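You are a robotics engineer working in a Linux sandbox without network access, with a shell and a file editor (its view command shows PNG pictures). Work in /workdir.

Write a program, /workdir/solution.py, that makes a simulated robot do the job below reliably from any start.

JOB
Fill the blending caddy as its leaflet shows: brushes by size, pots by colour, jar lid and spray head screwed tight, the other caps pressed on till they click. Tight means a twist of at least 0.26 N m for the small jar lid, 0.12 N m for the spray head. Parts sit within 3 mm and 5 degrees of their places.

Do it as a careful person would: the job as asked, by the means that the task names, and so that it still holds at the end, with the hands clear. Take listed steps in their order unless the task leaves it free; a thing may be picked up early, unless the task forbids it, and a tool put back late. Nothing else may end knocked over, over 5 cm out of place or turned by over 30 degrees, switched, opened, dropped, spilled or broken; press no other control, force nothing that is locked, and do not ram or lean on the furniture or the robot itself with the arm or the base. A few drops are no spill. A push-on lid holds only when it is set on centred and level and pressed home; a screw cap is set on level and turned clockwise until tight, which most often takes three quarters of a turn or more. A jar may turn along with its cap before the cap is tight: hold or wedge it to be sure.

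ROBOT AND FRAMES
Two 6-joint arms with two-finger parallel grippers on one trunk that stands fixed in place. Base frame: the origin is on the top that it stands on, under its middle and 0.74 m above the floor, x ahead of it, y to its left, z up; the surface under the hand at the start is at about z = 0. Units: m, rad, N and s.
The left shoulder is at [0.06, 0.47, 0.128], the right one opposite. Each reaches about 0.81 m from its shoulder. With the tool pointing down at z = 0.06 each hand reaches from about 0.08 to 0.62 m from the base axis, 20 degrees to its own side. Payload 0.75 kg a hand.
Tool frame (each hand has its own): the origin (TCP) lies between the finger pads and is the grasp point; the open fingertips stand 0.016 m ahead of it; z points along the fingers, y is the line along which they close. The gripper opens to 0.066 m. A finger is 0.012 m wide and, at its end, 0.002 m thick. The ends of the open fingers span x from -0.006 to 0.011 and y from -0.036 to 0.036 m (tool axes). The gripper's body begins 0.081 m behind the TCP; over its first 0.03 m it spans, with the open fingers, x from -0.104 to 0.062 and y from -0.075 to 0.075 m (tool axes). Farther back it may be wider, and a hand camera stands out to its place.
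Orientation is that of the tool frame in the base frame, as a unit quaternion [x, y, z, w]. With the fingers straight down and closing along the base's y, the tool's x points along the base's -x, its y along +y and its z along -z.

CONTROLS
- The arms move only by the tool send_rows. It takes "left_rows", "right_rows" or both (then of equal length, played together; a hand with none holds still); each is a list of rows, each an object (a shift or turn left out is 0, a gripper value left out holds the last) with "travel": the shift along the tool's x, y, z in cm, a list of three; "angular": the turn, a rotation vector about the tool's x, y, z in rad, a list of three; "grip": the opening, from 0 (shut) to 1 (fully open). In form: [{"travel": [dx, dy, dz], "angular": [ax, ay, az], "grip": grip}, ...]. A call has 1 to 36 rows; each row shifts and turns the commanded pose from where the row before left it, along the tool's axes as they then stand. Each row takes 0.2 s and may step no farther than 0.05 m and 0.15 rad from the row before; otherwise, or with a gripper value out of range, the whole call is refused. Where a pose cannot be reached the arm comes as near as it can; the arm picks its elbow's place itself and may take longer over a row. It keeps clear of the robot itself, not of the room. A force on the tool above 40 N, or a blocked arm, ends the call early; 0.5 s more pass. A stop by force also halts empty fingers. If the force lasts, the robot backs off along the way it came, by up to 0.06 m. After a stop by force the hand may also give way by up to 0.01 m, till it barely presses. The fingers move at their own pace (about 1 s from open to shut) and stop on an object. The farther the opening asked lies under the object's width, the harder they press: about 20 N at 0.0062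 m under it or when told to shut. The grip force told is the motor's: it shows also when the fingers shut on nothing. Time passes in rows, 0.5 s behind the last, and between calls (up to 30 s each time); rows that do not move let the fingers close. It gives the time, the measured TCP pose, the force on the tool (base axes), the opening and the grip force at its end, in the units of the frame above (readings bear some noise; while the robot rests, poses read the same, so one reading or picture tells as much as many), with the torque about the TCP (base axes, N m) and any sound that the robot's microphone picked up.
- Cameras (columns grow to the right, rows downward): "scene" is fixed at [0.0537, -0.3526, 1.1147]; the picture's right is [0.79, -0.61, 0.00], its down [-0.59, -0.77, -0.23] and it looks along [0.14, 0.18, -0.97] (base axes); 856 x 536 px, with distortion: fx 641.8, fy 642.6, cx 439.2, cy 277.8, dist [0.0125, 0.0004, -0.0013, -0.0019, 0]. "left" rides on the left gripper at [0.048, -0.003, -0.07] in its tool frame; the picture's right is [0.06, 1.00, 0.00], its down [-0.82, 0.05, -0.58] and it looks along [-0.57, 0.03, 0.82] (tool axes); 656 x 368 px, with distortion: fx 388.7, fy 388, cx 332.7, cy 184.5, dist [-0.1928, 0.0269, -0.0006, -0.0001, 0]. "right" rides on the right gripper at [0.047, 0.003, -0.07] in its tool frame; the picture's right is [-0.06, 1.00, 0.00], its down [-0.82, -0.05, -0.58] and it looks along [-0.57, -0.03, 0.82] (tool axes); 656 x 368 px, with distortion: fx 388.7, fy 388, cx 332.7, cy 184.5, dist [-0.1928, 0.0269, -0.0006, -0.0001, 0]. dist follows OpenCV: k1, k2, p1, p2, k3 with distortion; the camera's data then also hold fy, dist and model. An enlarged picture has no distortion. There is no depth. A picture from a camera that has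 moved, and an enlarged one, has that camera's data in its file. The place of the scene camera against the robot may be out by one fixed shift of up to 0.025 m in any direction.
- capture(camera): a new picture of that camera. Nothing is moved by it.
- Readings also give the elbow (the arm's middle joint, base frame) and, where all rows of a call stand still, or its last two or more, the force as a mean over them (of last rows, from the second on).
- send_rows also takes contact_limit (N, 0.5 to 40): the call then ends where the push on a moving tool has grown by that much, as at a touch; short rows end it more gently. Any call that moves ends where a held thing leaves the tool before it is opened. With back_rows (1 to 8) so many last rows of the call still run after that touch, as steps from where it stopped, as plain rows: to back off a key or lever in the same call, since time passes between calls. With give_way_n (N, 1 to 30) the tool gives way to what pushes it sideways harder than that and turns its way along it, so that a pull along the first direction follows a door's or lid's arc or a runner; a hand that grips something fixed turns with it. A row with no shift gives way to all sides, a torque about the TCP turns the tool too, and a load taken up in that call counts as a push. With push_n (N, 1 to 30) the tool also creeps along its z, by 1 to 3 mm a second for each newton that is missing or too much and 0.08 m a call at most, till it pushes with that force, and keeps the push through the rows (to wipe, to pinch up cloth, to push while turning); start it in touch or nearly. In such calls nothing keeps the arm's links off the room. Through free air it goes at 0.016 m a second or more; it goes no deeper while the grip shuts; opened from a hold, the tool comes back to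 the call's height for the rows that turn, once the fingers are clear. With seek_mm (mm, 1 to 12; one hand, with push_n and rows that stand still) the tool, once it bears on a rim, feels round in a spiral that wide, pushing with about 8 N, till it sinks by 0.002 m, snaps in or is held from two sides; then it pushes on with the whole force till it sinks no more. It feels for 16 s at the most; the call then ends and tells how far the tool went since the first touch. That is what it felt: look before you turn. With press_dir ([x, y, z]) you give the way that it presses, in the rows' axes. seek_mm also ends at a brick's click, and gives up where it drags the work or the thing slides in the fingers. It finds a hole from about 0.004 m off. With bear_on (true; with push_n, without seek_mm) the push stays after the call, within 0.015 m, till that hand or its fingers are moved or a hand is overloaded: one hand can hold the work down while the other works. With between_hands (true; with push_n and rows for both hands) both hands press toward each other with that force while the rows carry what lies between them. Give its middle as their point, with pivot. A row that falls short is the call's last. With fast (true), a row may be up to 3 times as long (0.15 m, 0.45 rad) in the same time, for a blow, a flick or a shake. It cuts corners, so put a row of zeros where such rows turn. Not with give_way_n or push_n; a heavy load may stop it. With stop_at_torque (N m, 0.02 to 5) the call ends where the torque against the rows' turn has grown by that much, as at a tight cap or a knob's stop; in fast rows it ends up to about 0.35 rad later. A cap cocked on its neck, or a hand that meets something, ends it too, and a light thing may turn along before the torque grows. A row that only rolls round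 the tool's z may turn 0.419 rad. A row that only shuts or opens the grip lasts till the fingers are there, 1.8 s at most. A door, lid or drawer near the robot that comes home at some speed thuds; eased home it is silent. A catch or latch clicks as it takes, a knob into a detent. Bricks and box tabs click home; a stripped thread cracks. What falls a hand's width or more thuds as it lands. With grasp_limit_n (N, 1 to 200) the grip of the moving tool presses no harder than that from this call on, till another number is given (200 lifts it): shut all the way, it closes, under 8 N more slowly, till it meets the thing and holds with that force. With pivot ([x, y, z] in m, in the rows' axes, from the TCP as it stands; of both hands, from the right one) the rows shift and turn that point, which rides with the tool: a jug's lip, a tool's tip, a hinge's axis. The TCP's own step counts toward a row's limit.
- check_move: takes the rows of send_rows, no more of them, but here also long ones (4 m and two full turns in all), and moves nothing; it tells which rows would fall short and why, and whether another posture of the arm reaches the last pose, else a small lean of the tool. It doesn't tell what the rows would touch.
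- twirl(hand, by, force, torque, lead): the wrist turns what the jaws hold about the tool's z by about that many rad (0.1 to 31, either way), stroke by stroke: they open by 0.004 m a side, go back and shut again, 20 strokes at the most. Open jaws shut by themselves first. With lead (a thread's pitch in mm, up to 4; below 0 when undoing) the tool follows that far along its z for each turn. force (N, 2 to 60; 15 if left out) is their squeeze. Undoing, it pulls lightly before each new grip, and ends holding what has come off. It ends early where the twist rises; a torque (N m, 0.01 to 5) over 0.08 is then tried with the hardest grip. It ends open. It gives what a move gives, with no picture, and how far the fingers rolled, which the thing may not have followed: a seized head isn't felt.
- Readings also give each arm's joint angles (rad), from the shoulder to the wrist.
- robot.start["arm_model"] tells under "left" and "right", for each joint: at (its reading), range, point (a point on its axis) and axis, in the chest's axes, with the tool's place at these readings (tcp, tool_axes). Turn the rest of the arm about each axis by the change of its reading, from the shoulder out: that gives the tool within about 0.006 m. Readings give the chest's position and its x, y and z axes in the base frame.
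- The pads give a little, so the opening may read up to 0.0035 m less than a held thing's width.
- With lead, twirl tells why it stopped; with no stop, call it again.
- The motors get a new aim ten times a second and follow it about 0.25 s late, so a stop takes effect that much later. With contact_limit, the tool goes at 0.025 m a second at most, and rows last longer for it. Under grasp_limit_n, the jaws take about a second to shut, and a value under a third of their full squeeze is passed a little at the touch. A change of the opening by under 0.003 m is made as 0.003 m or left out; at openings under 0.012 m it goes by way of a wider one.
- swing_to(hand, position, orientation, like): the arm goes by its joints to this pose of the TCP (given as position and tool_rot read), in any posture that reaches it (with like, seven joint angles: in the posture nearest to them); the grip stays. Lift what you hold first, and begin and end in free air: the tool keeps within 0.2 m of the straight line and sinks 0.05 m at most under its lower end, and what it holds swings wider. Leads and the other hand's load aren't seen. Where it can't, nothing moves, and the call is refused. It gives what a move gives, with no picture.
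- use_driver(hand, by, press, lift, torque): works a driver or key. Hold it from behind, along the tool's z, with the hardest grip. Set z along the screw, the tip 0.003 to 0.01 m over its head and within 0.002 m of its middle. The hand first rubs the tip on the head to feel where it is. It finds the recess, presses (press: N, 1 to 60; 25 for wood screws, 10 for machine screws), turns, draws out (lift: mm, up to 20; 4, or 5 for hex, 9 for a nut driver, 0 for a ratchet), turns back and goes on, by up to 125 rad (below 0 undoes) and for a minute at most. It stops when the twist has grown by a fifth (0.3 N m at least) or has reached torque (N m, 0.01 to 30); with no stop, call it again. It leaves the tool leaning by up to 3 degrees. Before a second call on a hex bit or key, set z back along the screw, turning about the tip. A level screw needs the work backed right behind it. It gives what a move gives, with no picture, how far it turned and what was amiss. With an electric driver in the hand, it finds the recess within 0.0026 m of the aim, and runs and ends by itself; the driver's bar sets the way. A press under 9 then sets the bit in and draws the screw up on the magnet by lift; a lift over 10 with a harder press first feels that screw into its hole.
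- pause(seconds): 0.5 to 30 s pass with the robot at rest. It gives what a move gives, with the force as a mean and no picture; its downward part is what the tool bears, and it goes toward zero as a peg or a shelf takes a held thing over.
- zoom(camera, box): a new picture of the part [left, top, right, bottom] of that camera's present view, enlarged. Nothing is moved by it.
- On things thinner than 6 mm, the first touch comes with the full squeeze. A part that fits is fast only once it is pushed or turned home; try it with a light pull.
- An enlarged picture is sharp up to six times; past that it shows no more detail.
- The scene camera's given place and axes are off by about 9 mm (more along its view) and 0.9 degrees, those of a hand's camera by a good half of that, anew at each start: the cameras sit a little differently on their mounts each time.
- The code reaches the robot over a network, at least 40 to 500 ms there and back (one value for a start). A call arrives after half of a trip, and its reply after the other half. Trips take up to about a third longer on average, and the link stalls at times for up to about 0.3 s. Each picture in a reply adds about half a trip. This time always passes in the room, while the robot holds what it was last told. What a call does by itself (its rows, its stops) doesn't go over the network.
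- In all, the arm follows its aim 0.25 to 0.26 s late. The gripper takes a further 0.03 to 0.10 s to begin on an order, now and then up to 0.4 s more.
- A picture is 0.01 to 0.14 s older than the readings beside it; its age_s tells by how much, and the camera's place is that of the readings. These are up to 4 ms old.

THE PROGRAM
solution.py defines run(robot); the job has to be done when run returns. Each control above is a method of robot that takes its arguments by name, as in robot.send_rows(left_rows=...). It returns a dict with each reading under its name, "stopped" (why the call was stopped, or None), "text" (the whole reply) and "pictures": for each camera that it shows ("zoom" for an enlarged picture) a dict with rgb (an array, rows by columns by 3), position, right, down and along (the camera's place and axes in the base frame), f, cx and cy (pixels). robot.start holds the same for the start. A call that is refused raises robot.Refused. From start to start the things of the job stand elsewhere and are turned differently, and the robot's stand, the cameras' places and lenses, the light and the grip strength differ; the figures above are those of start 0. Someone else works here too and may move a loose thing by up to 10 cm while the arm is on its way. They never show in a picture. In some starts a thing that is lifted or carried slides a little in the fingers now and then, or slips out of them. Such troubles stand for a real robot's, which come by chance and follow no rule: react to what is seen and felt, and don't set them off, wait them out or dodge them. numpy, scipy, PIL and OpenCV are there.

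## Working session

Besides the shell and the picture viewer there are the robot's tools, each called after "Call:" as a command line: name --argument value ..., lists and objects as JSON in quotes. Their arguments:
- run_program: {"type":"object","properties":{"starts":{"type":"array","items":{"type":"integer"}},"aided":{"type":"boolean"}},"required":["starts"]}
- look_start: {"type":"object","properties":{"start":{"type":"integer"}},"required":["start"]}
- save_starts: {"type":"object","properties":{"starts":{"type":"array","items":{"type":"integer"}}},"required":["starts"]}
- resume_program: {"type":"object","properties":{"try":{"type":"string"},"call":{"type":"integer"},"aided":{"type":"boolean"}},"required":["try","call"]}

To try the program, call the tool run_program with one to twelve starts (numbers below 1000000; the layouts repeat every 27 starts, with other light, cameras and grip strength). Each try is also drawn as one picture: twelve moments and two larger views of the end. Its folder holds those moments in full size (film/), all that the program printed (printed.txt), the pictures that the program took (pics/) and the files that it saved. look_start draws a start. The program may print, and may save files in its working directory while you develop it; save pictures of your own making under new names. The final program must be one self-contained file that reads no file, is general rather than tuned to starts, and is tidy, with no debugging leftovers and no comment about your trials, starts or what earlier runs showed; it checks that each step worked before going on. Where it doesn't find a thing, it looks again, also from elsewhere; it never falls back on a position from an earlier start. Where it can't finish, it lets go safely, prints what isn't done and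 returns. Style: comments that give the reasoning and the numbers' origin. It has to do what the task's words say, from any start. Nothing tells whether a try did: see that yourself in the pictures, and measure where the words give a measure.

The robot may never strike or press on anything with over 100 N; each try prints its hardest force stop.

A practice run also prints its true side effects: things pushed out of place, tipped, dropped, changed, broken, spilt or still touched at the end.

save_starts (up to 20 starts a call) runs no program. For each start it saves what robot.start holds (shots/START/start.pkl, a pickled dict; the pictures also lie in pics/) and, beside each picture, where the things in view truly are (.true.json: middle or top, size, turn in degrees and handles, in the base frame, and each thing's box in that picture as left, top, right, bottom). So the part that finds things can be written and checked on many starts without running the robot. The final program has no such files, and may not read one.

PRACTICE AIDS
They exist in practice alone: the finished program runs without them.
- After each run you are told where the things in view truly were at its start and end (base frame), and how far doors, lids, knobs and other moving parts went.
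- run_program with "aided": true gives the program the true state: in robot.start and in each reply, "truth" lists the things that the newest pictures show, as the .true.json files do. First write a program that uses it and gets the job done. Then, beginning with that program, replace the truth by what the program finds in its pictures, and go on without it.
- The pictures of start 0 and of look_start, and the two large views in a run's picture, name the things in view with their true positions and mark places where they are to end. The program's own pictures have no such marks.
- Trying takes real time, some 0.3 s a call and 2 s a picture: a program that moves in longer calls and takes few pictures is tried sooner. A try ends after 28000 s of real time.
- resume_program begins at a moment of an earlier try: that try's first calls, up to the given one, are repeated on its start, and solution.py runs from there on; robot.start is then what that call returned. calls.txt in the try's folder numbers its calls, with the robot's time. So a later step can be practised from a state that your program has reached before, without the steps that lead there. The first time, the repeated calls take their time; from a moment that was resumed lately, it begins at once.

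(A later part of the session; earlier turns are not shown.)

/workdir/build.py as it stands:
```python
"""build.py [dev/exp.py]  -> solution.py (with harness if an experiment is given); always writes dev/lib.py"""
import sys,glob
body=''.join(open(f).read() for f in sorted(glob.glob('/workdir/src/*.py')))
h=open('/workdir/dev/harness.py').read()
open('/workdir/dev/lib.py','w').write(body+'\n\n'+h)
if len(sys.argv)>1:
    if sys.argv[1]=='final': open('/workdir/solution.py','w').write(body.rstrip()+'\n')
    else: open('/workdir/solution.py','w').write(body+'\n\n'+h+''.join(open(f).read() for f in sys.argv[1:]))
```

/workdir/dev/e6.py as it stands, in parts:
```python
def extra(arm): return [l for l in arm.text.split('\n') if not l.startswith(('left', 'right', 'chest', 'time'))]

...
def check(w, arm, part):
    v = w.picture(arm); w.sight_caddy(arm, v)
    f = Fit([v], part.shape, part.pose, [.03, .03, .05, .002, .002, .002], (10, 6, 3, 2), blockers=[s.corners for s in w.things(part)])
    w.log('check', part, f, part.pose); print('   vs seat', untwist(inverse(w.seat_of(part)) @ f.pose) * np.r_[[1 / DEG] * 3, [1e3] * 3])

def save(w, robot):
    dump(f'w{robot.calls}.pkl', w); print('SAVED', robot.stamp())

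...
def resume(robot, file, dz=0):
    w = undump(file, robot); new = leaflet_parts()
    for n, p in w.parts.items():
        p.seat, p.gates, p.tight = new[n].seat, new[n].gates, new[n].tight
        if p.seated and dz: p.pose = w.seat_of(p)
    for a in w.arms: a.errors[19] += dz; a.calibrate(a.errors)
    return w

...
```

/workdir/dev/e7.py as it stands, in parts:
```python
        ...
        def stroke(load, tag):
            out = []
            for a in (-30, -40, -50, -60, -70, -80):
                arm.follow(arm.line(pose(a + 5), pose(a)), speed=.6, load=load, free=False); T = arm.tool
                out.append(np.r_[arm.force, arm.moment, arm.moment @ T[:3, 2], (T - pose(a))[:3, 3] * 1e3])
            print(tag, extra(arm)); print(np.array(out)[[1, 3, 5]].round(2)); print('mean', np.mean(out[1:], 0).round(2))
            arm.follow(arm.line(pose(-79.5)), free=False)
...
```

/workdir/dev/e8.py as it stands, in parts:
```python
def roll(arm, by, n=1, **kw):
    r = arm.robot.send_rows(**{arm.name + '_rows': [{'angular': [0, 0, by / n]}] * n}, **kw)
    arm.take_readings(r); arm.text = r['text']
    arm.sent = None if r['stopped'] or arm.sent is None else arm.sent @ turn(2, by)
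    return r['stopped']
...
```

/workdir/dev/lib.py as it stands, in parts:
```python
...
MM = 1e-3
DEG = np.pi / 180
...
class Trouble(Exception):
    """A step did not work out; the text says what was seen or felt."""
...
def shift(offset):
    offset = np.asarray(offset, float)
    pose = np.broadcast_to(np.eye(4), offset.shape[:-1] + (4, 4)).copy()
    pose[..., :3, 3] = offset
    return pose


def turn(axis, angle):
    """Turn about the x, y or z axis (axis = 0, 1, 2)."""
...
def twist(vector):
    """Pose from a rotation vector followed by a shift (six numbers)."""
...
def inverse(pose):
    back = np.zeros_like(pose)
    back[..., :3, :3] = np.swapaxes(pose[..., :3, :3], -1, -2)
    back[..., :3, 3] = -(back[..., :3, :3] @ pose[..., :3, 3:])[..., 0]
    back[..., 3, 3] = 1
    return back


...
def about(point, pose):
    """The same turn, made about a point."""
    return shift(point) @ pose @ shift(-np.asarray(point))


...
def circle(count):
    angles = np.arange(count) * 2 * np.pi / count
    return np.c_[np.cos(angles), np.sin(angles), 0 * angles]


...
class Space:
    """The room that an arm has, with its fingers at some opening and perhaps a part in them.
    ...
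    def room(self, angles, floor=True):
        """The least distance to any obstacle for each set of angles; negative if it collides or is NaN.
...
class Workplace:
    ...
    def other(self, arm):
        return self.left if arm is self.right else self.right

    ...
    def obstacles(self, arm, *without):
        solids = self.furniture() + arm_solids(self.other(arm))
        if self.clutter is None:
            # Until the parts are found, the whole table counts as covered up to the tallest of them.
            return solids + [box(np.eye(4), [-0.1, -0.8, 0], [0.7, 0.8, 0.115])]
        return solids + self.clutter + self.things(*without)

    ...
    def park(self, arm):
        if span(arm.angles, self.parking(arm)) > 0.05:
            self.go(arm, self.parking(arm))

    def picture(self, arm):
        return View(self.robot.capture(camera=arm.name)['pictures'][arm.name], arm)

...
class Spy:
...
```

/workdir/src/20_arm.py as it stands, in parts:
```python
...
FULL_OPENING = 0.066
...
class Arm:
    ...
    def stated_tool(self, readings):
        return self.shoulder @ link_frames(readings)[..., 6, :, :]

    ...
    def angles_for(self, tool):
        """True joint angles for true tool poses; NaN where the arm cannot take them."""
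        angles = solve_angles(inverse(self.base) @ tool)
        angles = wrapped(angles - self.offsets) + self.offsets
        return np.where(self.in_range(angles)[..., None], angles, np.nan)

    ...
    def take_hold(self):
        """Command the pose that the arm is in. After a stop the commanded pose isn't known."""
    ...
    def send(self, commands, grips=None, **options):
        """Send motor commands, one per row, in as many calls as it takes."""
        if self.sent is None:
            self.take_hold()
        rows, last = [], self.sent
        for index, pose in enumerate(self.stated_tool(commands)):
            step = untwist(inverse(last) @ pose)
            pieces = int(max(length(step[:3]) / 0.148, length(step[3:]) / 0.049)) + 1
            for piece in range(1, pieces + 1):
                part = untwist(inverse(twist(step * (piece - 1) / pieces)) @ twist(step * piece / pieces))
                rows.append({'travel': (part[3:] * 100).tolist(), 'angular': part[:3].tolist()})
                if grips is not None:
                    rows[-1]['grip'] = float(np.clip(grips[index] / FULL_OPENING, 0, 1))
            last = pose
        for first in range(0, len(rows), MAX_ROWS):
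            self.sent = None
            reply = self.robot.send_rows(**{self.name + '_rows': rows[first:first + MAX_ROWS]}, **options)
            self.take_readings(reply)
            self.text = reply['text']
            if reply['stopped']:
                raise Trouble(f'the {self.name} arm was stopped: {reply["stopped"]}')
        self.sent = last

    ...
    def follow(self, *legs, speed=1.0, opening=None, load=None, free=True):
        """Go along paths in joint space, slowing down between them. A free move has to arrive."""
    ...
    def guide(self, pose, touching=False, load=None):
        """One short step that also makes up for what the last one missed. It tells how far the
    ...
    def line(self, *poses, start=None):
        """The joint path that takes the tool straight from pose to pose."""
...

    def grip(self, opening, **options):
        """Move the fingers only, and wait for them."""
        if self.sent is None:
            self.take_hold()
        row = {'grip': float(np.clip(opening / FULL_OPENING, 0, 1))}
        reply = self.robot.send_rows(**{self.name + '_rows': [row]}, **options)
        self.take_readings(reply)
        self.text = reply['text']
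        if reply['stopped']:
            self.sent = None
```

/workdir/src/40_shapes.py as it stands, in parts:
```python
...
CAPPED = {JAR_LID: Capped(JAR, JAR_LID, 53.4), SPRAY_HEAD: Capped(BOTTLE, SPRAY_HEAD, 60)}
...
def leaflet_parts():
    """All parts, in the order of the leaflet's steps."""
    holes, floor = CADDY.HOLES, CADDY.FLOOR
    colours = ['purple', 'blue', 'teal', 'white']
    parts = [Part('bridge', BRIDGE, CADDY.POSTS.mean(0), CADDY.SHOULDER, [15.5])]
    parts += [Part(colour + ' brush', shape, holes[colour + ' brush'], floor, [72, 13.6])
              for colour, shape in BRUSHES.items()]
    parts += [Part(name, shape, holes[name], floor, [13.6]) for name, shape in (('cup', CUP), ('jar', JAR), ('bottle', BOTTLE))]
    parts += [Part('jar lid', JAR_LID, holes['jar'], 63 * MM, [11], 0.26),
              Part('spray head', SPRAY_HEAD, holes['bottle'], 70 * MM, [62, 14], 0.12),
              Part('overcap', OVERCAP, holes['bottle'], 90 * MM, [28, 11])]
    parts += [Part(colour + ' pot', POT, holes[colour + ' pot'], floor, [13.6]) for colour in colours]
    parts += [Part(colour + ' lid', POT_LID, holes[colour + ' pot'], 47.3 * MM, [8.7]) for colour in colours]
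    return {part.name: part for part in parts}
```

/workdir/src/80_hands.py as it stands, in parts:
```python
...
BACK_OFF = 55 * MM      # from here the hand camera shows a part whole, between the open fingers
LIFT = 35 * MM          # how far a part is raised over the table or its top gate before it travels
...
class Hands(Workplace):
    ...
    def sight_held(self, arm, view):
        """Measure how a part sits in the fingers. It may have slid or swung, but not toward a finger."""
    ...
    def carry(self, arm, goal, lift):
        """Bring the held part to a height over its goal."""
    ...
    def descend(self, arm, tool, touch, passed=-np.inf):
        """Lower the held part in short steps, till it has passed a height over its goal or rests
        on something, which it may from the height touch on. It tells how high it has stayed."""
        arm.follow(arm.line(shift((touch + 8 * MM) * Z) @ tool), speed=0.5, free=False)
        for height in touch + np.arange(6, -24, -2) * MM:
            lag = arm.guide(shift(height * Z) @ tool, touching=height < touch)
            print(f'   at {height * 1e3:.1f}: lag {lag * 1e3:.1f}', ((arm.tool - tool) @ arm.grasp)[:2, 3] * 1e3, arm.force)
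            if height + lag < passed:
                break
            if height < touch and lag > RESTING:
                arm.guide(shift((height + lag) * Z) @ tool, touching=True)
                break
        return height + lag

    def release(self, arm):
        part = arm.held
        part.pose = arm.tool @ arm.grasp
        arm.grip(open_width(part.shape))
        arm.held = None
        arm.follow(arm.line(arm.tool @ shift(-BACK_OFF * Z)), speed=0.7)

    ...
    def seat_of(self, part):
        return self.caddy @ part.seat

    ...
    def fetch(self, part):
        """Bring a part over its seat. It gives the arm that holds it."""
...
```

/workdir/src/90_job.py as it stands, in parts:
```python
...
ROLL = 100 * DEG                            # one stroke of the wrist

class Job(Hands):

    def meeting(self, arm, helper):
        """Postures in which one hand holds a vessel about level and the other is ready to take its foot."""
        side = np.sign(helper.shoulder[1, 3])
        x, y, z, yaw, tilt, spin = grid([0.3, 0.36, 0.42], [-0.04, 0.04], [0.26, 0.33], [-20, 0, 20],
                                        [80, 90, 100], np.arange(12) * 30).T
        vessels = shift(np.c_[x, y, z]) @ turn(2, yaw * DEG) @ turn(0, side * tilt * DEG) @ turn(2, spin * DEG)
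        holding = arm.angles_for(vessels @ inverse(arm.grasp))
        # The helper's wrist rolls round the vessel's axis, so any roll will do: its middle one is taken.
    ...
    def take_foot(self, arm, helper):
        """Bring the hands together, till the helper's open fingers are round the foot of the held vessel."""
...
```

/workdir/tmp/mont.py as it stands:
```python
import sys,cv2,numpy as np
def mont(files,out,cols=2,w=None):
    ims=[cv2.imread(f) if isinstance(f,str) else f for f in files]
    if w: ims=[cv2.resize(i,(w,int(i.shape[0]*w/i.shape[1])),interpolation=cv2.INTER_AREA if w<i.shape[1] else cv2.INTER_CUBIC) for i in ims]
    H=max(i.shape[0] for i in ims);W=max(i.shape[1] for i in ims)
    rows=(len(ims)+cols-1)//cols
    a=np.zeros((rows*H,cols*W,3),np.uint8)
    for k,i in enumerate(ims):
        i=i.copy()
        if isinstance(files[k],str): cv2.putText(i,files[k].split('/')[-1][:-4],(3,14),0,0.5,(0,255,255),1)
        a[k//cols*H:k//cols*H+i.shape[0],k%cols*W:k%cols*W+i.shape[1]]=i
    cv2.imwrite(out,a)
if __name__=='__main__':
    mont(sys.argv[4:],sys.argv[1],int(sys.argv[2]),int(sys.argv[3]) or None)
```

View /workdir/tmp/m.png

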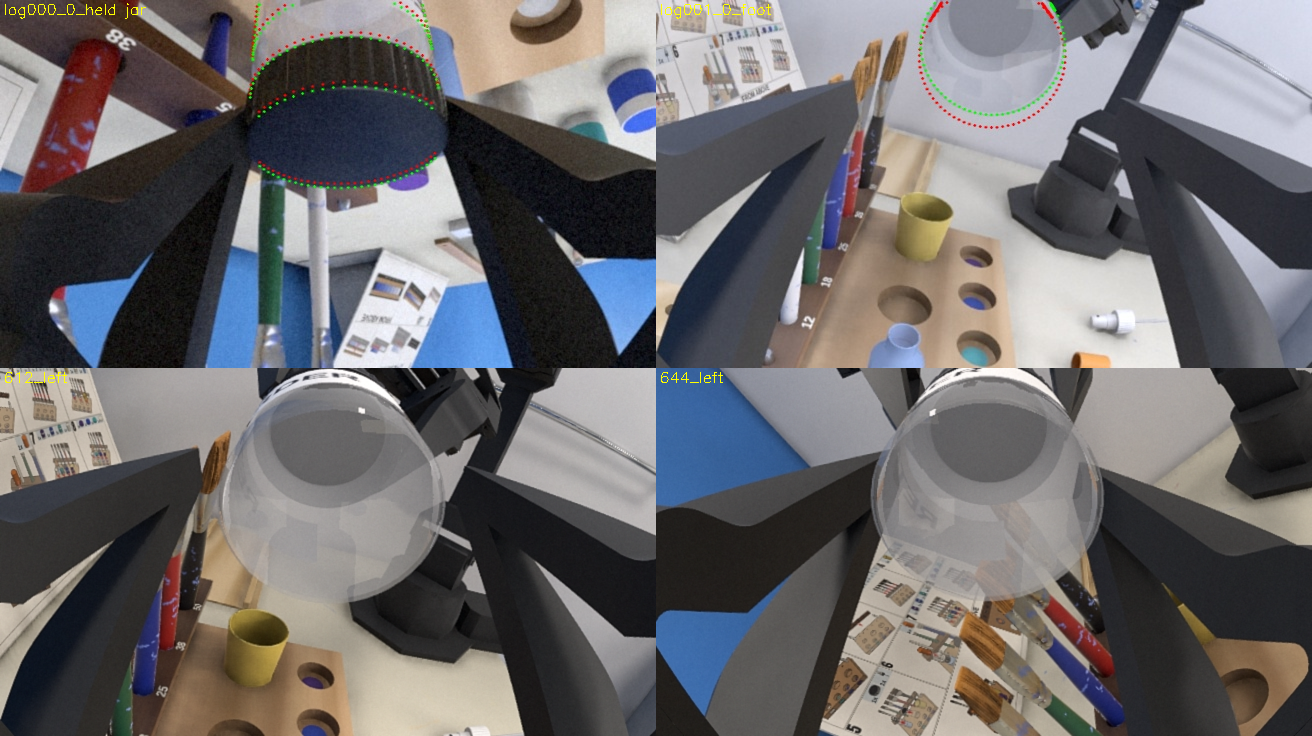

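```bash
cd /workdir
python3 - <<'E'
p='src/80_hands.py'; s=open(p).read()
old=s[s.index("        arm.follow(arm.line(shift((touch + 8 * MM) * Z) @ tool), speed=0.5, free=False)"):s.index("            lag = arm.guide(shift(height * Z)")]
new='''        start = arm.tool[2, 3] - tool[2, 3]
        if start > touch + 12 * MM:
            start = touch + 8 * MM
            arm.follow(arm.line(shift(start * Z) @ tool), speed=0.5, free=False)
        for height in np.arange(start - 2 * MM, min(start, touch) - 24 * MM, -2 * MM):
'''
s=s.replace(old,new)
open(p,'w').write(s)
p='src/20_arm.py'; s=open(p).read()
s=s.replace('''    def grip(self, opening''','''    def roll(self, angle):
        """Turn the last joint alone. It tells the moment against that turn, with the joint's friction."""
        steps = np.linspace(0, angle, int(abs(angle) / 0.14) + 2)[1:]
        self.send_poses(self.sent @ turn(2, steps))
        self.goal = self.angles
        return -np.sign(angle) * self.moment @ self.tool[:3, 2]

    def grip(self, opening''')
s=s.replace('''        """Send motor commands, one per row, in as many calls as it takes."""
        if self.sent is None:
            self.take_hold()
        rows, last = [], self.sent
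        for index, pose in enumerate(self.stated_tool(commands)):''','''        """Send motor commands, one per row."""
        if self.sent is None:
            self.take_hold()
        self.send_poses(self.stated_tool(commands), grips, **options)

    def send_poses(self, poses, grips=None, **options):
        """Send tool poses as the robot reckons them, in as many calls as it takes."""
        rows, last = [], self.sent
        for index, pose in enumerate(poses):''')
open(p,'w').write(s)
p='src/40_shapes.py'; s=open(p).read()
s=s.replace("holes['jar'], 63 * MM, [11], 0.26)","holes['jar'], 65.4 * MM, [8.6], 0.26)")
s=s.replace("holes['bottle'], 70 * MM, [62, 14], 0.12)","holes['bottle'], 72 * MM, [61.7, 13.7], 0.12)")
open(p,'w').write(s)
p='src/90_job.py'; s=open(p).read()
s=s.replace('''class Job(Hands):
''','''# Where to try next, around the aim, if a part has landed on a rim. Holes are 1 mm wider than parts.
NUDGES = np.vstack([0 * Z, 0 * Z, 1.3 * MM * circle(5)[[0, 2, 4, 1, 3]], 2.6 * MM * circle(7)[[0, 3, 6, 2, 5, 1, 4]]])


class Job(Hands):

    def insert(self, arm):
        """Lower the held part through its gates till it rests. It gives the tool pose for the seat."""
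        part = arm.held
        early, late = (4 * MM, 7 * MM) if isinstance(part.shape, Brush) else (MM, 3 * MM)
        for nudge in NUDGES:
            tool = shift(nudge) @ self.aim(arm)
            if all(self.descend(arm, tool, gate + early, gate - late) < gate - late for gate in part.gates):
                print('   rests at', self.descend(arm, tool, 4 * MM))
                return tool
            print('BLOCKED')
            arm.follow(arm.line(shift((part.gates[0] + LIFT) * Z) @ tool), speed=0.5)
        raise Trouble(f'the {part.name} does not go in')

    def press(self, arm, tool):
        """Push a cap home, harder and harder. It tells whether the click was heard."""
        for force in (10, 15, 20, 25, 30):
            lag = arm.guide(tool, touching=True, load=np.r_[-force * Z, 0, 0, 0])
            print('   press', force, lag, arm.force, arm.opening, extra(arm))
            clicked = 'snap' in arm.text or 'click' in arm.text
            if clicked:
                break
        arm.guide(shift(lag * Z) @ tool, touching=True)
        return clicked

    def run_down(self, arm, vessel):
        """Screw a cap down on a vessel in its well, pressing lightly, stroke by stroke."""
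        cap, base = arm.held, arm.tool
        centre = (base @ arm.grasp)[:3, 3]
        turns = np.arange(-24, 25) * 5 * DEG
        angles = arm.angles_for(about(centre, turn(2, turns)) @ base)
        free = Space(arm, self.obstacles(arm, cap, vessel), cap.shape.width + 10 * MM).room(angles) > 4 * MM
        smooth = abs(np.diff(angles, axis=0)).max(1) < 0.3
        first = 24 + int(np.cumprod(free[25:] & smooth[24:]).sum())
        last = 24 - int(np.cumprod(free[23::-1] & smooth[23::-1]).sum())
        print('   arc', turns[first] / DEG, turns[last] / DEG)
        at, turned, sunk = 24, 0, 0

        def poses(indices):
            return shift(sunk * Z) @ about(centre, turn(2, turns[indices])) @ base

        for _ in range(10):
            if at > last:
                arm.follow(arm.line(*poses(np.arange(at - 1, last - 1, -1))), speed=0.5, free=False,
                           load=np.r_[-7 * Z, 0, 0, 0])
                turned += turns[at] - turns[last]
                sunk = arm.tool[2, 3] - base[2, 3]
                print(f'   {turned / DEG:.0f}: z {(arm.tool @ arm.grasp)[2, 3] * 1e3:.1f}', arm.force, arm.moment, extra(arm))
                arm.guide(poses(last), touching=True)
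            if turned > 390 * DEG:
                break
            # The camera has to be out of the way of nothing but the way back is made with open fingers.
            arm.grip(cap.shape.width + 10 * MM)
            at = min(first, last + int((400 * DEG - turned) / (5 * DEG)) + 1)
            arm.follow(arm.line(*poses(np.arange(last + 1, at + 1))))
            arm.guide(poses(at))
            arm.guide(poses(at))
            arm.grip(0)

    def screw(self, arm, vessel):
        """From here on the cap and its vessel are one part, in the hand and still to be tightened."""
        cap = arm.held
        self.run_down(arm, vessel)
        vessel.shape, vessel.slack = CAPPED[cap.shape], cap.tight
        lower = shift(-vessel.shape.height * Z)
        arm.held, arm.hold, arm.grasp = vessel, inverse(lower) @ arm.hold, arm.grasp @ lower
        vessel.pose, vessel.seated = None, False
        arm.follow(arm.line(shift((vessel.gates[0] + LIFT) * Z) @ arm.tool), speed=0.5)
        self.sight_held(arm, self.picture(arm))

    def twist_tight(self, helper, vessel):
        """Roll the vessel against its cap in small steps. It tells the greatest twist.

        The moment read includes the wrist's friction, which is measured with open fingers first.
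        What is left reads up to a third too high, and scatters by 0.04 N m.
        """
        aim, twists = 1.3 * vessel.slack + 0.05, [0]
        for _ in range(6):
            friction = np.mean([helper.roll(0.05) for _ in range(4)][1:])
            helper.grip(0)
            if abs(helper.opening - vessel.shape.foot) > 5 * MM:
                raise Trouble(f'the {helper.name} hand missed the foot of the {vessel.name}')
            while helper.readings[5] < ROLL / 2:
                twists.append(helper.roll(0.06) - friction)
                print(f'   twist {twists[-1]:.2f}', helper.opening, [l for l in extra(helper) if 'heard' in l])
                steady = np.convolve(twists, [0.5, 0.5], 'valid')
                # The twist rises within 25 degrees; beyond that the fingers slip.
                if steady[-1] > aim or np.sum(steady > vessel.slack) > 8:
                    helper.roll(-0.02)
                    helper.grip(FULL_OPENING)
                    return steady.max()
            helper.grip(vessel.shape.foot + 12 * MM)
            helper.roll(-ROLL)
        return 0

    def tighten(self, arm):
        """A vessel turns along in its well long before its cap is tight, so the other hand takes it."""
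        helper, vessel = self.other(arm), arm.held
        self.take_foot(arm, helper)
        reached = self.twist_tight(helper, vessel)
        helper.follow(helper.line(helper.tool @ shift(-BACK_OFF * Z)), speed=0.7)
        self.park(helper)
        if reached < 1.15 * vessel.slack:
            raise Trouble(f'the cap of the {vessel.name} does not get tight')
        vessel.slack = 0
''',1)
open(p,'w').write(s)
E
cat > dev/e9.py <<'E'
def run(robot):
    robot = Spy(robot, 551); w = resume(robot, '/workdir/runs/031_start0/w551.pkl'); P = w.parts
    try:
        arm, helper = w.right, w.left; jar = arm.held; jar.slack = .26; P['jar lid'].pose = None; P['jar lid'].seated = True
        print(w.twist_tight(helper, jar))
        helper.follow(helper.line(helper.tool @ shift(-BACK_OFF * Z)), speed=0.7); w.park(helper)
        w.carry(arm, w.seat_of(jar), jar.gates[0] + LIFT); w.insert(arm); w.release(arm); jar.seated = True; check(w, arm, jar); jar.pose = w.seat_of(jar); save(w, robot)
        head = P['spray head']; arm = w.fetch(head); save(w, robot); w.insert(arm); save(w, robot); w.picture(arm)
        w.screw(arm, P['bottle']); save(w, robot)
        w.take_foot(arm, w.other(arm)); save(w, robot)
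        P['bottle'].slack = .5; w.twist_tight(w.other(arm), P['bottle']); w.picture(w.other(arm))
    except Exception: traceback.print_exc()
    save(w, robot)
E
python3 build.py dev/e6.py dev/e9.py
```

```text
(no output)
```

Call:
resume_program --try "031_start0" --call 551

```text
start 0: the program ran to its end; ended at 1112 s after 19 calls; force stops 0; side effects: kit jar lid is still touched; picture: runs/032_start0/film.png
truly, at the start (base frame, m): blending caddy middle [0.295, -0.17, 0.045], turned -90.0 degrees; white paint pot middle [0.265, 0.032, 0.022], turned -83.0 degrees; teal paint pot middle [0.208, 0.104, 0.022], turned -146.0 degrees; blue paint pot middle [0.17, 0.043, 0.022], turned -89.0 degrees; purple paint pot middle [0.282, 0.102, 0.022], turned -91.0 degrees; small mist bottle middle [0.459, 0.052, 0.037], turned -173.0 degrees; small retarder jar middle [0.407, 0.203, 0.031], turned -96.0 degrees; rinse cup middle [0.477, -0.259, 0.033], turned -83.0 degrees; brush bridge middle [0.345, -0.355, 0.005], turned 0.0 degrees; white blending brush middle [0.343, -0.514, 0.018], turned 88.0 degrees; green blending brush middle [0.348, -0.411, 0.019], turned 88.0 degrees; blue blending brush middle [0.341, -0.621, 0.02], turned 88.0 degrees; red blending brush middle [0.351, -0.465, 0.021], turned 88.0 degrees; black blending brush middle [0.349, -0.569, 0.021], turned 88.0 degrees; white pot lid middle [0.309, 0.18, 0.006], turned -82.0 degrees; teal pot lid middle [0.357, 0.02, 0.006], turned -90.0 degrees
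truly, at the end (base frame, m): blending caddy middle [0.295, -0.17, 0.045], turned -90.0 degrees; white paint pot middle [0.265, 0.032, 0.022], turned -83.0 degrees; teal paint pot middle [0.208, 0.104, 0.022], turned -146.0 degrees; blue paint pot middle [0.17, 0.043, 0.022], turned -89.0 degrees; purple paint pot middle [0.282, 0.102, 0.022], turned -91.0 degrees; small mist bottle middle [0.298, -0.081, 0.049], turned 112.0 degrees; small retarder jar middle [0.299, -0.169, 0.092], turned -171.0 degrees; rinse cup middle [0.298, -0.26, 0.045], turned -23.0 degrees; brush bridge middle [0.369, -0.17, 0.079], turned -90.0 degrees; white blending brush middle [0.368, -0.076, 0.116], turned 90.0 degrees; green blending brush middle [0.369, -0.112, 0.117], turned 90.0 degrees; blue blending brush middle [0.369, -0.157, 0.119], turned 89.0 degrees; red blending brush middle [0.37, -0.206, 0.122], turned 91.0 degrees; black blending brush middle [0.366, -0.259, 0.124], turned 90.0 degrees; white pot lid middle [0.309, 0.18, 0.006], turned -82.0 degrees; teal pot lid middle [0.357, 0.02, 0.006], turned -90.0 degrees
   twist 0.21 0.046 []
   twist 0.15 0.046 []
   twist 0.17 0.046 []
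   twist 0.32 0.046 []
   twist 0.20 0.0453 []
   twist 0.28 0.0451 []
   twist 0.46 0.0449 []
   twist 0.44 0.0449 []
0.4496945475090338
  [0] held jar : 98/126 moved [-1.6  0.4  0.5] turned [0.3 0.9 0.1]
  [1] caddy : 18/22 moved [-0.2 -0.1 -0. ] turned [ 0.  0. -0.]
Traceback (most recent call last):
  File "solution.py", line 1924, in run
    w.carry(arm, w.seat_of(jar), jar.gates[0] + LIFT); w.insert(arm); w.release(arm); jar.seated = True; check(w, arm, jar); jar.pose = w.seat_of(jar); save(w, robot)
                                                       ~~~~~~~~^^^^^
  File "solution.py", line 1613, in insert
    tool = shift(nudge) @ self.aim(arm)
                          ~~~~~~~~^^^^^
  File "solution.py", line 1590, in aim
    self.sight_caddy(arm, view)
    ~~~~~~~~~~~~~~~~^^^^^^^^^^^
  File "solution.py", line 1455, in sight_caddy
    part.pose = fit.pose @ inverse(self.caddy) @ part.pose
                ~~~~~~~~~~~~~~~~~~~~~~~~~~~~~~~^~~~~~~~~~~
ValueError: matmul: Input operand 1 does not have enough dimensions (has 0, gufunc core with signature (n?,k),(k,m?)->(n?,m?) requires 1)
SAVED [c570 p1 sim 1112 real 24 wait 24]
```

```bash
cd /workdir; python3 - <<'E'
p='src/90_job.py'; s=open(p).read()
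s=s.replace('''        vessel.pose, vessel.seated = None, False
''','''        vessel.pose, vessel.seated = None, False
        del self.parts[cap.name]
''')
open(p,'w').write(s)
p='src/20_arm.py'; s=open(p).read()
s=s.replace("steps = np.linspace(0, angle, int(abs(angle) / 0.14) + 2)[1:]\n","steps = np.r_[np.linspace(0, angle, int(abs(angle) / 0.14) + 2)[1:], [angle] * still]\n").replace("def roll(self, angle):","def roll(self, angle, still=0):")
open(p,'w').write(s)
E
cat > dev/e9.py <<'E'
def run(robot):
    robot = Spy(robot, 570); w = resume(robot, '/workdir/runs/032_start0/w570.pkl'); P = w.parts
    try:
        arm, helper = w.right, w.left; jar = arm.held; del P['jar lid']
        print([round(helper.roll(.05), 2) for i in range(10)]); print([round(helper.roll(.05, 4), 2) for i in range(10)]); print(helper.text); helper.roll(-1)
        w.insert(arm); w.release(arm); jar.seated = True; check(w, arm, jar); jar.pose = w.seat_of(jar); save(w, robot)
        head = P['spray head']; arm = w.fetch(head); save(w, robot); w.insert(arm); save(w, robot); w.picture(arm)
        w.screw(arm, P['bottle']); save(w, robot)
        w.take_foot(arm, w.other(arm)); save(w, robot)
        P['bottle'].slack = .5; w.twist_tight(w.other(arm), P['bottle']); w.picture(w.other(arm))
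    except Exception: traceback.print_exc()
    save(w, robot)
E
python3 build.py dev/e6.py dev/e9.py
```

```text
(no output)
```

Call:
resume_program --try "032_start0" --call 570

```text
start 0: the program ran to its end; ended at 1148 s after 22 calls; force stops 0; side effects: kit jar lid is still touched; picture: runs/033_start0/film.png
truly, at the start (base frame, m): blending caddy middle [0.295, -0.17, 0.045], turned -90.0 degrees; white paint pot middle [0.265, 0.032, 0.022], turned -83.0 degrees; teal paint pot middle [0.208, 0.104, 0.022], turned -146.0 degrees; blue paint pot middle [0.17, 0.043, 0.022], turned -89.0 degrees; purple paint pot middle [0.282, 0.102, 0.022], turned -91.0 degrees; small mist bottle middle [0.459, 0.052, 0.037], turned -173.0 degrees; small retarder jar middle [0.407, 0.203, 0.031], turned -96.0 degrees; rinse cup middle [0.477, -0.259, 0.033], turned -83.0 degrees; brush bridge middle [0.345, -0.355, 0.005], turned 0.0 degrees; white blending brush middle [0.343, -0.514, 0.018], turned 88.0 degrees; green blending brush middle [0.348, -0.411, 0.019], turned 88.0 degrees; blue blending brush middle [0.341, -0.621, 0.02], turned 88.0 degrees; red blending brush middle [0.351, -0.465, 0.021], turned 88.0 degrees; black blending brush middle [0.349, -0.569, 0.021], turned 88.0 degrees; white pot lid middle [0.309, 0.18, 0.006], turned -82.0 degrees; teal pot lid middle [0.357, 0.02, 0.006], turned -90.0 degrees
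truly, at the end (base frame, m): blending caddy middle [0.295, -0.17, 0.045], turned -90.0 degrees; white paint pot middle [0.265, 0.032, 0.022], turned -83.0 degrees; teal paint pot middle [0.208, 0.104, 0.022], turned -146.0 degrees; blue paint pot middle [0.17, 0.043, 0.022], turned -89.0 degrees; purple paint pot middle [0.282, 0.102, 0.022], turned -91.0 degrees; small mist bottle middle [0.298, -0.081, 0.049], turned 112.0 degrees; small retarder jar middle [0.298, -0.17, 0.089], turned -171.0 degrees; rinse cup middle [0.298, -0.26, 0.045], turned -23.0 degrees; brush bridge middle [0.369, -0.17, 0.079], turned -90.0 degrees; white blending brush middle [0.368, -0.076, 0.116], turned 90.0 degrees; green blending brush middle [0.369, -0.112, 0.117], turned 90.0 degrees; blue blending brush middle [0.369, -0.157, 0.119], turned 89.0 degrees; red blending brush middle [0.37, -0.206, 0.122], turned 91.0 degrees; black blending brush middle [0.366, -0.259, 0.124], turned 90.0 degrees; white pot lid middle [0.309, 0.18, 0.006], turned -82.0 degrees; teal pot lid middle [0.357, 0.02, 0.006], turned -90.0 degrees
[np.float64(0.09), np.float64(0.11), np.float64(0.09), np.float64(0.1), np.float64(0.1), np.float64(0.08), np.float64(0.09), np.float64(0.06), np.float64(0.08), np.float64(0.08)]
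[np.float64(0.1), np.float64(0.08), np.float64(0.09), np.float64(0.07), np.float64(0.13), np.float64(0.11), np.float64(0.08), np.float64(0.08), np.float64(0.15), np.float64(0.09)]
time: 1144.2
left_position: [0.3375, 0.4769, 0.3433]
left_tool_rot: [0.505, 0.863, -0.013, 0.014]
left_ft_force: [2.9, 0.3, 2.6]
left_mean force: [2.74, -0.62, 2.67]
left_moment: [-0.06, 0.08, 0.09]
left_gripper_width: 0.066
left_finger_force: 0.0
left_joint angles: [-0.051, -0.208, 0.0, 1.407, 0.038, 1.934, -1.094]
left_elbow: [0.0561, 0.4699, 0.4339]
right_position: [0.2961, -0.165, 0.1306]
right_tool_rot: [-0.04, 0.958, -0.016, 0.283]
right_ft_force: [-0.4, -1.5, -0.2]
right_mean force: [-0.25, -1.25, 0.34]
right_moment: [0.01, -0.06, 0.04]
right_gripper_width: 0.0475
right_finger_force: 20.1
right_joint angles: [1.176, 0.007, 0.0, 2.011, -0.644, 0.998, 1.415]
right_elbow: [0.084, -0.4128, 0.4279]
left joints allow a turn about the tool's z of: [1.92, -4.014]
chest position: [-0.0002, 0.0, 0.1281]
chest axes: [[1.0, 0.0, 0.0], [0.0, 1.0, 0.0], [0.0, 0.0, 1.0]]
  [0] held jar : 100/126 moved [0.  0.  0.1] turned [ 0.  -0.1 -0. ]
  [1] caddy : 19/24 moved [-0.7  0.2 -0.1] turned [ 0.   0.  -0.1]
Traceback (most recent call last):
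  File "solution.py", line 1924, in run
    w.insert(arm); w.release(arm); jar.seated = True; check(w, arm, jar); jar.pose = w.seat_of(jar); save(w, robot)
    ~~~~~~~~^^^^^
  File "solution.py", line 1613, in insert
    tool = shift(nudge) @ self.aim(arm)
                          ~~~~~~~~^^^^^
  File "solution.py", line 1590, in aim
    self.sight_caddy(arm, view)
    ~~~~~~~~~~~~~~~~^^^^^^^^^^^
  File "solution.py", line 1455, in sight_caddy
    part.pose = fit.pose @ inverse(self.caddy) @ part.pose
                ~~~~~~~~~~~~~~~~~~~~~~~~~~~~~~~^~~~~~~~~~~
ValueError: matmul: Input operand 1 does not have enough dimensions (has 0, gufunc core with signature (n?,k),(k,m?)->(n?,m?) requires 1)
SAVED [c592 p1 sim 1147 real 29 wait 28]
```

```bash
cd /workdir/runs/033_start0; cut -c1-220 printed.txt | head -150
```

```text
[np.float64(0.09), np.float64(0.11), np.float64(0.09), np.float64(0.1), np.float64(0.1), np.float64(0.08), np.float64(0.09), np.float64(0.06), np.float64(0.08), np.float64(0.08)]
[np.float64(0.1), np.float64(0.08), np.float64(0.09), np.float64(0.07), np.float64(0.13), np.float64(0.11), np.float64(0.08), np.float64(0.08), np.float64(0.15), np.float64(0.09)]
time: 1144.2
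left_position: [0.3375, 0.4769, 0.3433]
left_tool_rot: [0.505, 0.863, -0.013, 0.014]
left_ft_force: [2.9, 0.3, 2.6]
left_mean force: [2.74, -0.62, 2.67]
left_moment: [-0.06, 0.08, 0.09]
left_gripper_width: 0.066
left_finger_force: 0.0
left_joint angles: [-0.051, -0.208, 0.0, 1.407, 0.038, 1.934, -1.094]
left_elbow: [0.0561, 0.4699, 0.4339]
right_position: [0.2961, -0.165, 0.1306]
right_tool_rot: [-0.04, 0.958, -0.016, 0.283]
right_ft_force: [-0.4, -1.5, -0.2]
right_mean force: [-0.25, -1.25, 0.34]
right_moment: [0.01, -0.06, 0.04]
right_gripper_width: 0.0475
right_finger_force: 20.1
right_joint angles: [1.176, 0.007, 0.0, 2.011, -0.644, 0.998, 1.415]
right_elbow: [0.084, -0.4128, 0.4279]
left joints allow a turn about the tool's z of: [1.92, -4.014]
chest position: [-0.0002, 0.0, 0.1281]
chest axes: [[1.0, 0.0, 0.0], [0.0, 1.0, 0.0], [0.0, 0.0, 1.0]]
  [0] held jar : 100/126 moved [0.  0.  0.1] turned [ 0.  -0.1 -0. ]
  [1] caddy : 19/24 moved [-0.7  0.2 -0.1] turned [ 0.   0.  -0.1]
Traceback (most recent call last):
  File "solution.py", line 1924, in run
    w.insert(arm); w.release(arm); jar.seated = True; check(w, arm, jar); jar.pose = w.seat_of(jar); save(w, robot)
    ~~~~~~~~^^^^^
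  File "solution.py", line 1613, in insert
    tool = shift(nudge) @ self.aim(arm)
                          ~~~~~~~~^^^^^
  File "solution.py", line 1590, in aim
    self.sight_caddy(arm, view)
    ~~~~~~~~~~~~~~~~^^^^^^^^^^^
  File "solution.py", line 1455, in sight_caddy
    part.pose = fit.pose @ inverse(self.caddy) @ part.pose
                ~~~~~~~~~~~~~~~~~~~~~~~~~~~~~~~^~~~~~~~~~~
ValueError: matmul: Input operand 1 does not have enough dimensions (has 0, gufunc core with signature (n?,k),(k,m?)->(n?,m?) requires 1)
SAVED [c592 p1 sim 1147 real 29 wait 28]
```

```bash
cd /workdir; python3 - <<'E'
p='src/20_arm.py'; s=open(p).read()
s=s.replace("steps = np.r_[np.linspace(0, angle, int(abs(angle) / 0.14) + 2)[1:], [angle] * still]\n","steps = np.linspace(0, angle, int(abs(angle) / 0.14) + 2)[1:]\n").replace("def roll(self, angle, still=0):","def roll(self, angle):")
s=s.replace("return -np.sign(angle) * self.moment @ self.tool[:3, 2]","return -np.sign(angle) * self.moment @ self.stated_tool(self.readings)[:3, 2]")
open(p,'w').write(s)
E
cat > dev/e9.py <<'E'
def run(robot):
    robot = Spy(robot, 570); w = resume(robot, '/workdir/runs/032_start0/w570.pkl'); P = w.parts
    try:
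        arm, helper = w.right, w.left; jar = arm.held; del P['jar lid']; jar.seated = False
        w.insert(arm); w.release(arm); jar.seated = True; check(w, arm, jar); jar.pose = w.seat_of(jar); save(w, robot)
        head = P['spray head']; arm = w.fetch(head); save(w, robot); w.insert(arm); save(w, robot); w.picture(arm)
        w.screw(arm, P['bottle']); save(w, robot)
        w.take_foot(arm, w.other(arm)); save(w, robot)
        P['bottle'].slack = .5; w.twist_tight(w.other(arm), P['bottle']); w.picture(w.other(arm))
    except Exception: traceback.print_exc()
    save(w, robot)
E
python3 build.py dev/e6.py dev/e9.py
```

```text
(no output)
```

Call:
resume_program --try "032_start0" --call 570

```text
start 0: the program ran to its end; ended at 1246 s after 72 calls; force stops 0; side effects: kit pump is still touched; picture: runs/034_start0/film.png
truly, at the start (base frame, m): blending caddy middle [0.295, -0.17, 0.045], turned -90.0 degrees; white paint pot middle [0.265, 0.032, 0.022], turned -83.0 degrees; teal paint pot middle [0.208, 0.104, 0.022], turned -146.0 degrees; blue paint pot middle [0.17, 0.043, 0.022], turned -89.0 degrees; purple paint pot middle [0.282, 0.102, 0.022], turned -91.0 degrees; small mist bottle middle [0.459, 0.052, 0.037], turned -173.0 degrees; small retarder jar middle [0.407, 0.203, 0.031], turned -96.0 degrees; rinse cup middle [0.477, -0.259, 0.033], turned -83.0 degrees; brush bridge middle [0.345, -0.355, 0.005], turned 0.0 degrees; white blending brush middle [0.343, -0.514, 0.018], turned 88.0 degrees; green blending brush middle [0.348, -0.411, 0.019], turned 88.0 degrees; blue blending brush middle [0.341, -0.621, 0.02], turned 88.0 degrees; red blending brush middle [0.351, -0.465, 0.021], turned 88.0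 degrees; black blending brush middle [0.349, -0.569, 0.021], turned 88.0 degrees; white pot lid middle [0.309, 0.18, 0.006], turned -82.0 degrees; teal pot lid middle [0.357, 0.02, 0.006], turned -90.0 degrees
truly, at the end (base frame, m): blending caddy middle [0.295, -0.17, 0.045], turned -90.0 degrees; white paint pot middle [0.265, 0.032, 0.022], turned -83.0 degrees; teal paint pot middle [0.208, 0.104, 0.022], turned -146.0 degrees; blue paint pot middle [0.17, 0.043, 0.022], turned -89.0 degrees; small mist bottle middle [0.297, -0.081, 0.049], turned 3.0 degrees; small retarder jar middle [0.297, -0.17, 0.043], turned -166.0 degrees; rinse cup middle [0.298, -0.26, 0.045], turned -23.0 degrees; brush bridge middle [0.369, -0.17, 0.079], turned -90.0 degrees; white blending brush middle [0.368, -0.076, 0.116], turned 90.0 degrees; green blending brush middle [0.369, -0.112, 0.117], turned 90.0 degrees; blue blending brush middle [0.369, -0.157, 0.119], turned 89.0 degrees; red blending brush middle [0.37, -0.206, 0.122], turned 91.0 degrees; black blending brush middle [0.366, -0.259, 0.124], turned 90.0 degrees; white pot lid middle [0.309, 0.18, 0.006], turned -82.0 degrees; teal pot lid middle [0.357, 0.02, 0.006], turned -90.0 degrees; blue pot lid middle [0.067, 0.145, 0.006], turned -168.0 degrees
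8 14.6]
   rests at 0.008907990452830907
  [2] caddy : 10/12 moved [0.  0.2 0. ] turned [ 0.  0. -0.]
  [3] check jar: 56/135 moved [-0.5 -0.3  1.5] turned [ 0.8 -0.1 -0. ]
   vs seat [ 0.3296  0.4864 90.6504 -0.1088 -0.3862 10.7979]
SAVED [c586 p2 sim 1132 real 20 wait 20]
fetch spray head right lean -50.0
  [4] pick spray head: 160/218 moved [-3.4 -0.2  2. ] turned [0.  1.2 0.1]
   closed 0.0255 [-0.7196 -0.1153  0.3669]
SAVED [c595 p3 sim 1156 real 35 wait 33]
  [5] held spray head : 63/134 moved [-1.2 -0.6 -0. ] turned [-0.5 -1.3 -0.2]
  [6] caddy : 55/55 moved [-0.2 -1.4 -0.1] turned [-0.  -0.   0.1]
   at 68.7: lag 0.3 [ 1.161  -0.0672] [2.1 1.7 2.1]
   at 66.7: lag -0.3 [ 0.1553 -0.0746] [1.1 0.7 3.4]
   at 64.7: lag -1.1 [-1.0198  0.775 ] [0.6 2.6 3.6]
   at 62.7: lag 1.2 [0.6846 0.4718] [ 0.2 -0.8  2.1]
   at 60.7: lag 0.5 [ 0.4476 -0.7208] [1.1 1.  4. ]
   at 58.7: lag 0.4 [ 0.6971 -0.4939] [0.5 1.7 3.4]
   at 56.7: lag 0.6 [ 0.6114 -0.4942] [0.7 0.5 3.7]
   at 20.7: lag 1.3 [0.4018 0.2467] [1.1 0.6 3.5]
   at 18.7: lag -0.9 [ 0.4851 -0.1097] [0.7 2.3 2.6]
   at 16.7: lag -0.4 [-0.6379 -0.6079] [-0.7 -5.2  1.9]
   at 14.7: lag 0.6 [0.0329 1.4599] [0.8 2.  4.5]
   at 12.7: lag 0.0 [-0.3414 -0.0416] [-0.2  1.2  4. ]
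   at 10.7: lag 0.2 [-0.2388 -0.2026] [-1.5 -6.9  0.5]
   at 8.7: lag 2.0 [0.8193 0.5165] [-0.2 -0.4  3.8]
   at 6.7: lag 3.8 [0.9548 0.4827] [0.2 1.5 6.3]
   at 8.5: lag 2.0 [0.9866 0.4761] [0.5 2.8 5.9]
   at 6.5: lag 3.8 [1.535  0.9144] [-1.2  1.1 10.8]
   at 4.5: lag 5.4 [1.0976 1.4331] [-0.3 -3.  10.2]
   at 2.5: lag 7.4 [1.0397 1.4737] [-1.2 -0.3 12.4]
   rests at 0.009948942014202523
SAVED [c618 p4 sim 1185 real 60 wait 58]
   arc 29.999999999999996 -85.0
   85: z 77.3 [ -4.6 -15.9   0.3] [ 0.03 -0.04  0.13] []
   200: z 75.8 [ -3.9 -13.7   3.1] [ 0.08 -0.11  0.05] []
   315: z 75.2 [ -3.6 -14.2   3.5] [ 0.01 -0.12  0.17] []
   405: z 74.6 [ -5.2 -14.6   3.7] [ 0.03 -0.02  0.12] []
Traceback (most recent call last):
  File "solution.py", line 1925, in run
    w.screw(arm, P['bottle']); save(w, robot)
    ~~~~~~~^^^^^^^^^^^^^^^^^^
  File "solution.py", line 1675, in screw
    arm.follow(arm.line(shift((vessel.gates[0] + LIFT) * Z) @ arm.tool), speed=0.5)
               ~~~~~~~~^^^^^^^^^^^^^^^^^^^^^^^^^^^^^^^^^^^^^^^^^^^^^^^^
  File "solution.py", line 388, in line
    raise Trouble(f'the {self.name} arm cannot go straight there')
<run_path>.Trouble: the right arm cannot go straight there
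SAVED [c642 p5 sim 1246 real 118 wait 116]
```

```bash
cd /workdir/runs/034_start0; cut -c1-170 printed.txt | head -110
```

```text
  [0] held jar : 98/126 moved [ 0. -0.  0.] turned [-0. -0. -0.]
  [1] caddy : 18/22 moved [-0.4  0.2 -0.1] turned [ 0.  0. -0.]
   at 20.6: lag 0.5 [1.2895 0.2334] [2.5 2.8 2.2]
   at 18.6: lag 0.4 [0.6181 1.3527] [1.2 1.  3.2]
   at 16.6: lag 0.1 [-0.216  0.619] [0.7 0.7 3.2]
   at 14.6: lag -1.7 [-0.2469 -1.7856] [-2.8 -7.4  1.3]
   at 12.6: lag -0.8 [-0.1903  1.0276] [ 2.   7.5 -1.2]
   at 10.6: lag 0.7 [-0.0209  0.8326] [0.7 0.3 3.2]
   at 8.6: lag 0.9 [0.041  0.1557] [-2.2 -1.   7.9]
   at 7.5: lag 1.5 [0.2631 0.081 ] [-1.9 -0.9  9.7]
   at 5.5: lag 3.4 [ 0.4978 -0.0495] [-4.8 -0.1 12.6]
   at 3.5: lag 5.4 [0.5012 0.0753] [-5.3 -4.8 14.6]
   rests at 0.008907990452830907
  [2] caddy : 10/12 moved [0.  0.2 0. ] turned [ 0.  0. -0.]
  [3] check jar: 56/135 moved [-0.5 -0.3  1.5] turned [ 0.8 -0.1 -0. ]
   vs seat [ 0.3296  0.4864 90.6504 -0.1088 -0.3862 10.7979]
SAVED [c586 p2 sim 1132 real 20 wait 20]
fetch spray head right lean -50.0
  [4] pick spray head: 160/218 moved [-3.4 -0.2  2. ] turned [0.  1.2 0.1]
   closed 0.0255 [-0.7196 -0.1153  0.3669]
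SAVED [c595 p3 sim 1156 real 35 wait 33]
  [5] held spray head : 63/134 moved [-1.2 -0.6 -0. ] turned [-0.5 -1.3 -0.2]
  [6] caddy : 55/55 moved [-0.2 -1.4 -0.1] turned [-0.  -0.   0.1]
   at 68.7: lag 0.3 [ 1.161  -0.0672] [2.1 1.7 2.1]
   at 66.7: lag -0.3 [ 0.1553 -0.0746] [1.1 0.7 3.4]
   at 64.7: lag -1.1 [-1.0198  0.775 ] [0.6 2.6 3.6]
   at 62.7: lag 1.2 [0.6846 0.4718] [ 0.2 -0.8  2.1]
   at 60.7: lag 0.5 [ 0.4476 -0.7208] [1.1 1.  4. ]
   at 58.7: lag 0.4 [ 0.6971 -0.4939] [0.5 1.7 3.4]
   at 56.7: lag 0.6 [ 0.6114 -0.4942] [0.7 0.5 3.7]
   at 20.7: lag 1.3 [0.4018 0.2467] [1.1 0.6 3.5]
   at 18.7: lag -0.9 [ 0.4851 -0.1097] [0.7 2.3 2.6]
   at 16.7: lag -0.4 [-0.6379 -0.6079] [-0.7 -5.2  1.9]
   at 14.7: lag 0.6 [0.0329 1.4599] [0.8 2.  4.5]
   at 12.7: lag 0.0 [-0.3414 -0.0416] [-0.2  1.2  4. ]
   at 10.7: lag 0.2 [-0.2388 -0.2026] [-1.5 -6.9  0.5]
   at 8.7: lag 2.0 [0.8193 0.5165] [-0.2 -0.4  3.8]
   at 6.7: lag 3.8 [0.9548 0.4827] [0.2 1.5 6.3]
   at 8.5: lag 2.0 [0.9866 0.4761] [0.5 2.8 5.9]
   at 6.5: lag 3.8 [1.535  0.9144] [-1.2  1.1 10.8]
   at 4.5: lag 5.4 [1.0976 1.4331] [-0.3 -3.  10.2]
   at 2.5: lag 7.4 [1.0397 1.4737] [-1.2 -0.3 12.4]
   rests at 0.009948942014202523
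SAVED [c618 p4 sim 1185 real 60 wait 58]
   arc 29.999999999999996 -85.0
   85: z 77.3 [ -4.6 -15.9   0.3] [ 0.03 -0.04  0.13] []
   200: z 75.8 [ -3.9 -13.7   3.1] [ 0.08 -0.11  0.05] []
   315: z 75.2 [ -3.6 -14.2   3.5] [ 0.01 -0.12  0.17] []
   405: z 74.6 [ -5.2 -14.6   3.7] [ 0.03 -0.02  0.12] []
Traceback (most recent call last):
  File "solution.py", line 1925, in run
    w.screw(arm, P['bottle']); save(w, robot)
    ~~~~~~~^^^^^^^^^^^^^^^^^^
  File "solution.py", line 1675, in screw
    arm.follow(arm.line(shift((vessel.gates[0] + LIFT) * Z) @ arm.tool), speed=0.5)
               ~~~~~~~~^^^^^^^^^^^^^^^^^^^^^^^^^^^^^^^^^^^^^^^^^^^^^^^^
  File "solution.py", line 388, in line
    raise Trouble(f'the {self.name} arm cannot go straight there')
<run_path>.Trouble: the right arm cannot go straight there
SAVED [c642 p5 sim 1246 real 118 wait 116]
```

```bash
cd /workdir/runs/034_start0; ls pics film; python3 ../../tmp/mont.py ../../tmp/m.png 2 656 log000_0*.jpg log003_0*.jpg log004_0*.jpg log005_0*.jpg $(ls pics/*.png | tail -1) $(ls film/* | tail -1)
```

```text
film:
00_1112s.png
01_1112s.png
02_1170s.png
03_1170s.png
04_1170s.png
05_1170s.png
06_1235s.png
07_1235s.png
08_1235s.png
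09_1235s.png
10_1246s.png
11_1246s.png

pics:
635_right.json
635_right.png
636_right.json
636_right.png
651_right.json
651_right.png
653_right.json
653_right.png
661_right.json
661_right.png
685_right.json
685_right.png
```

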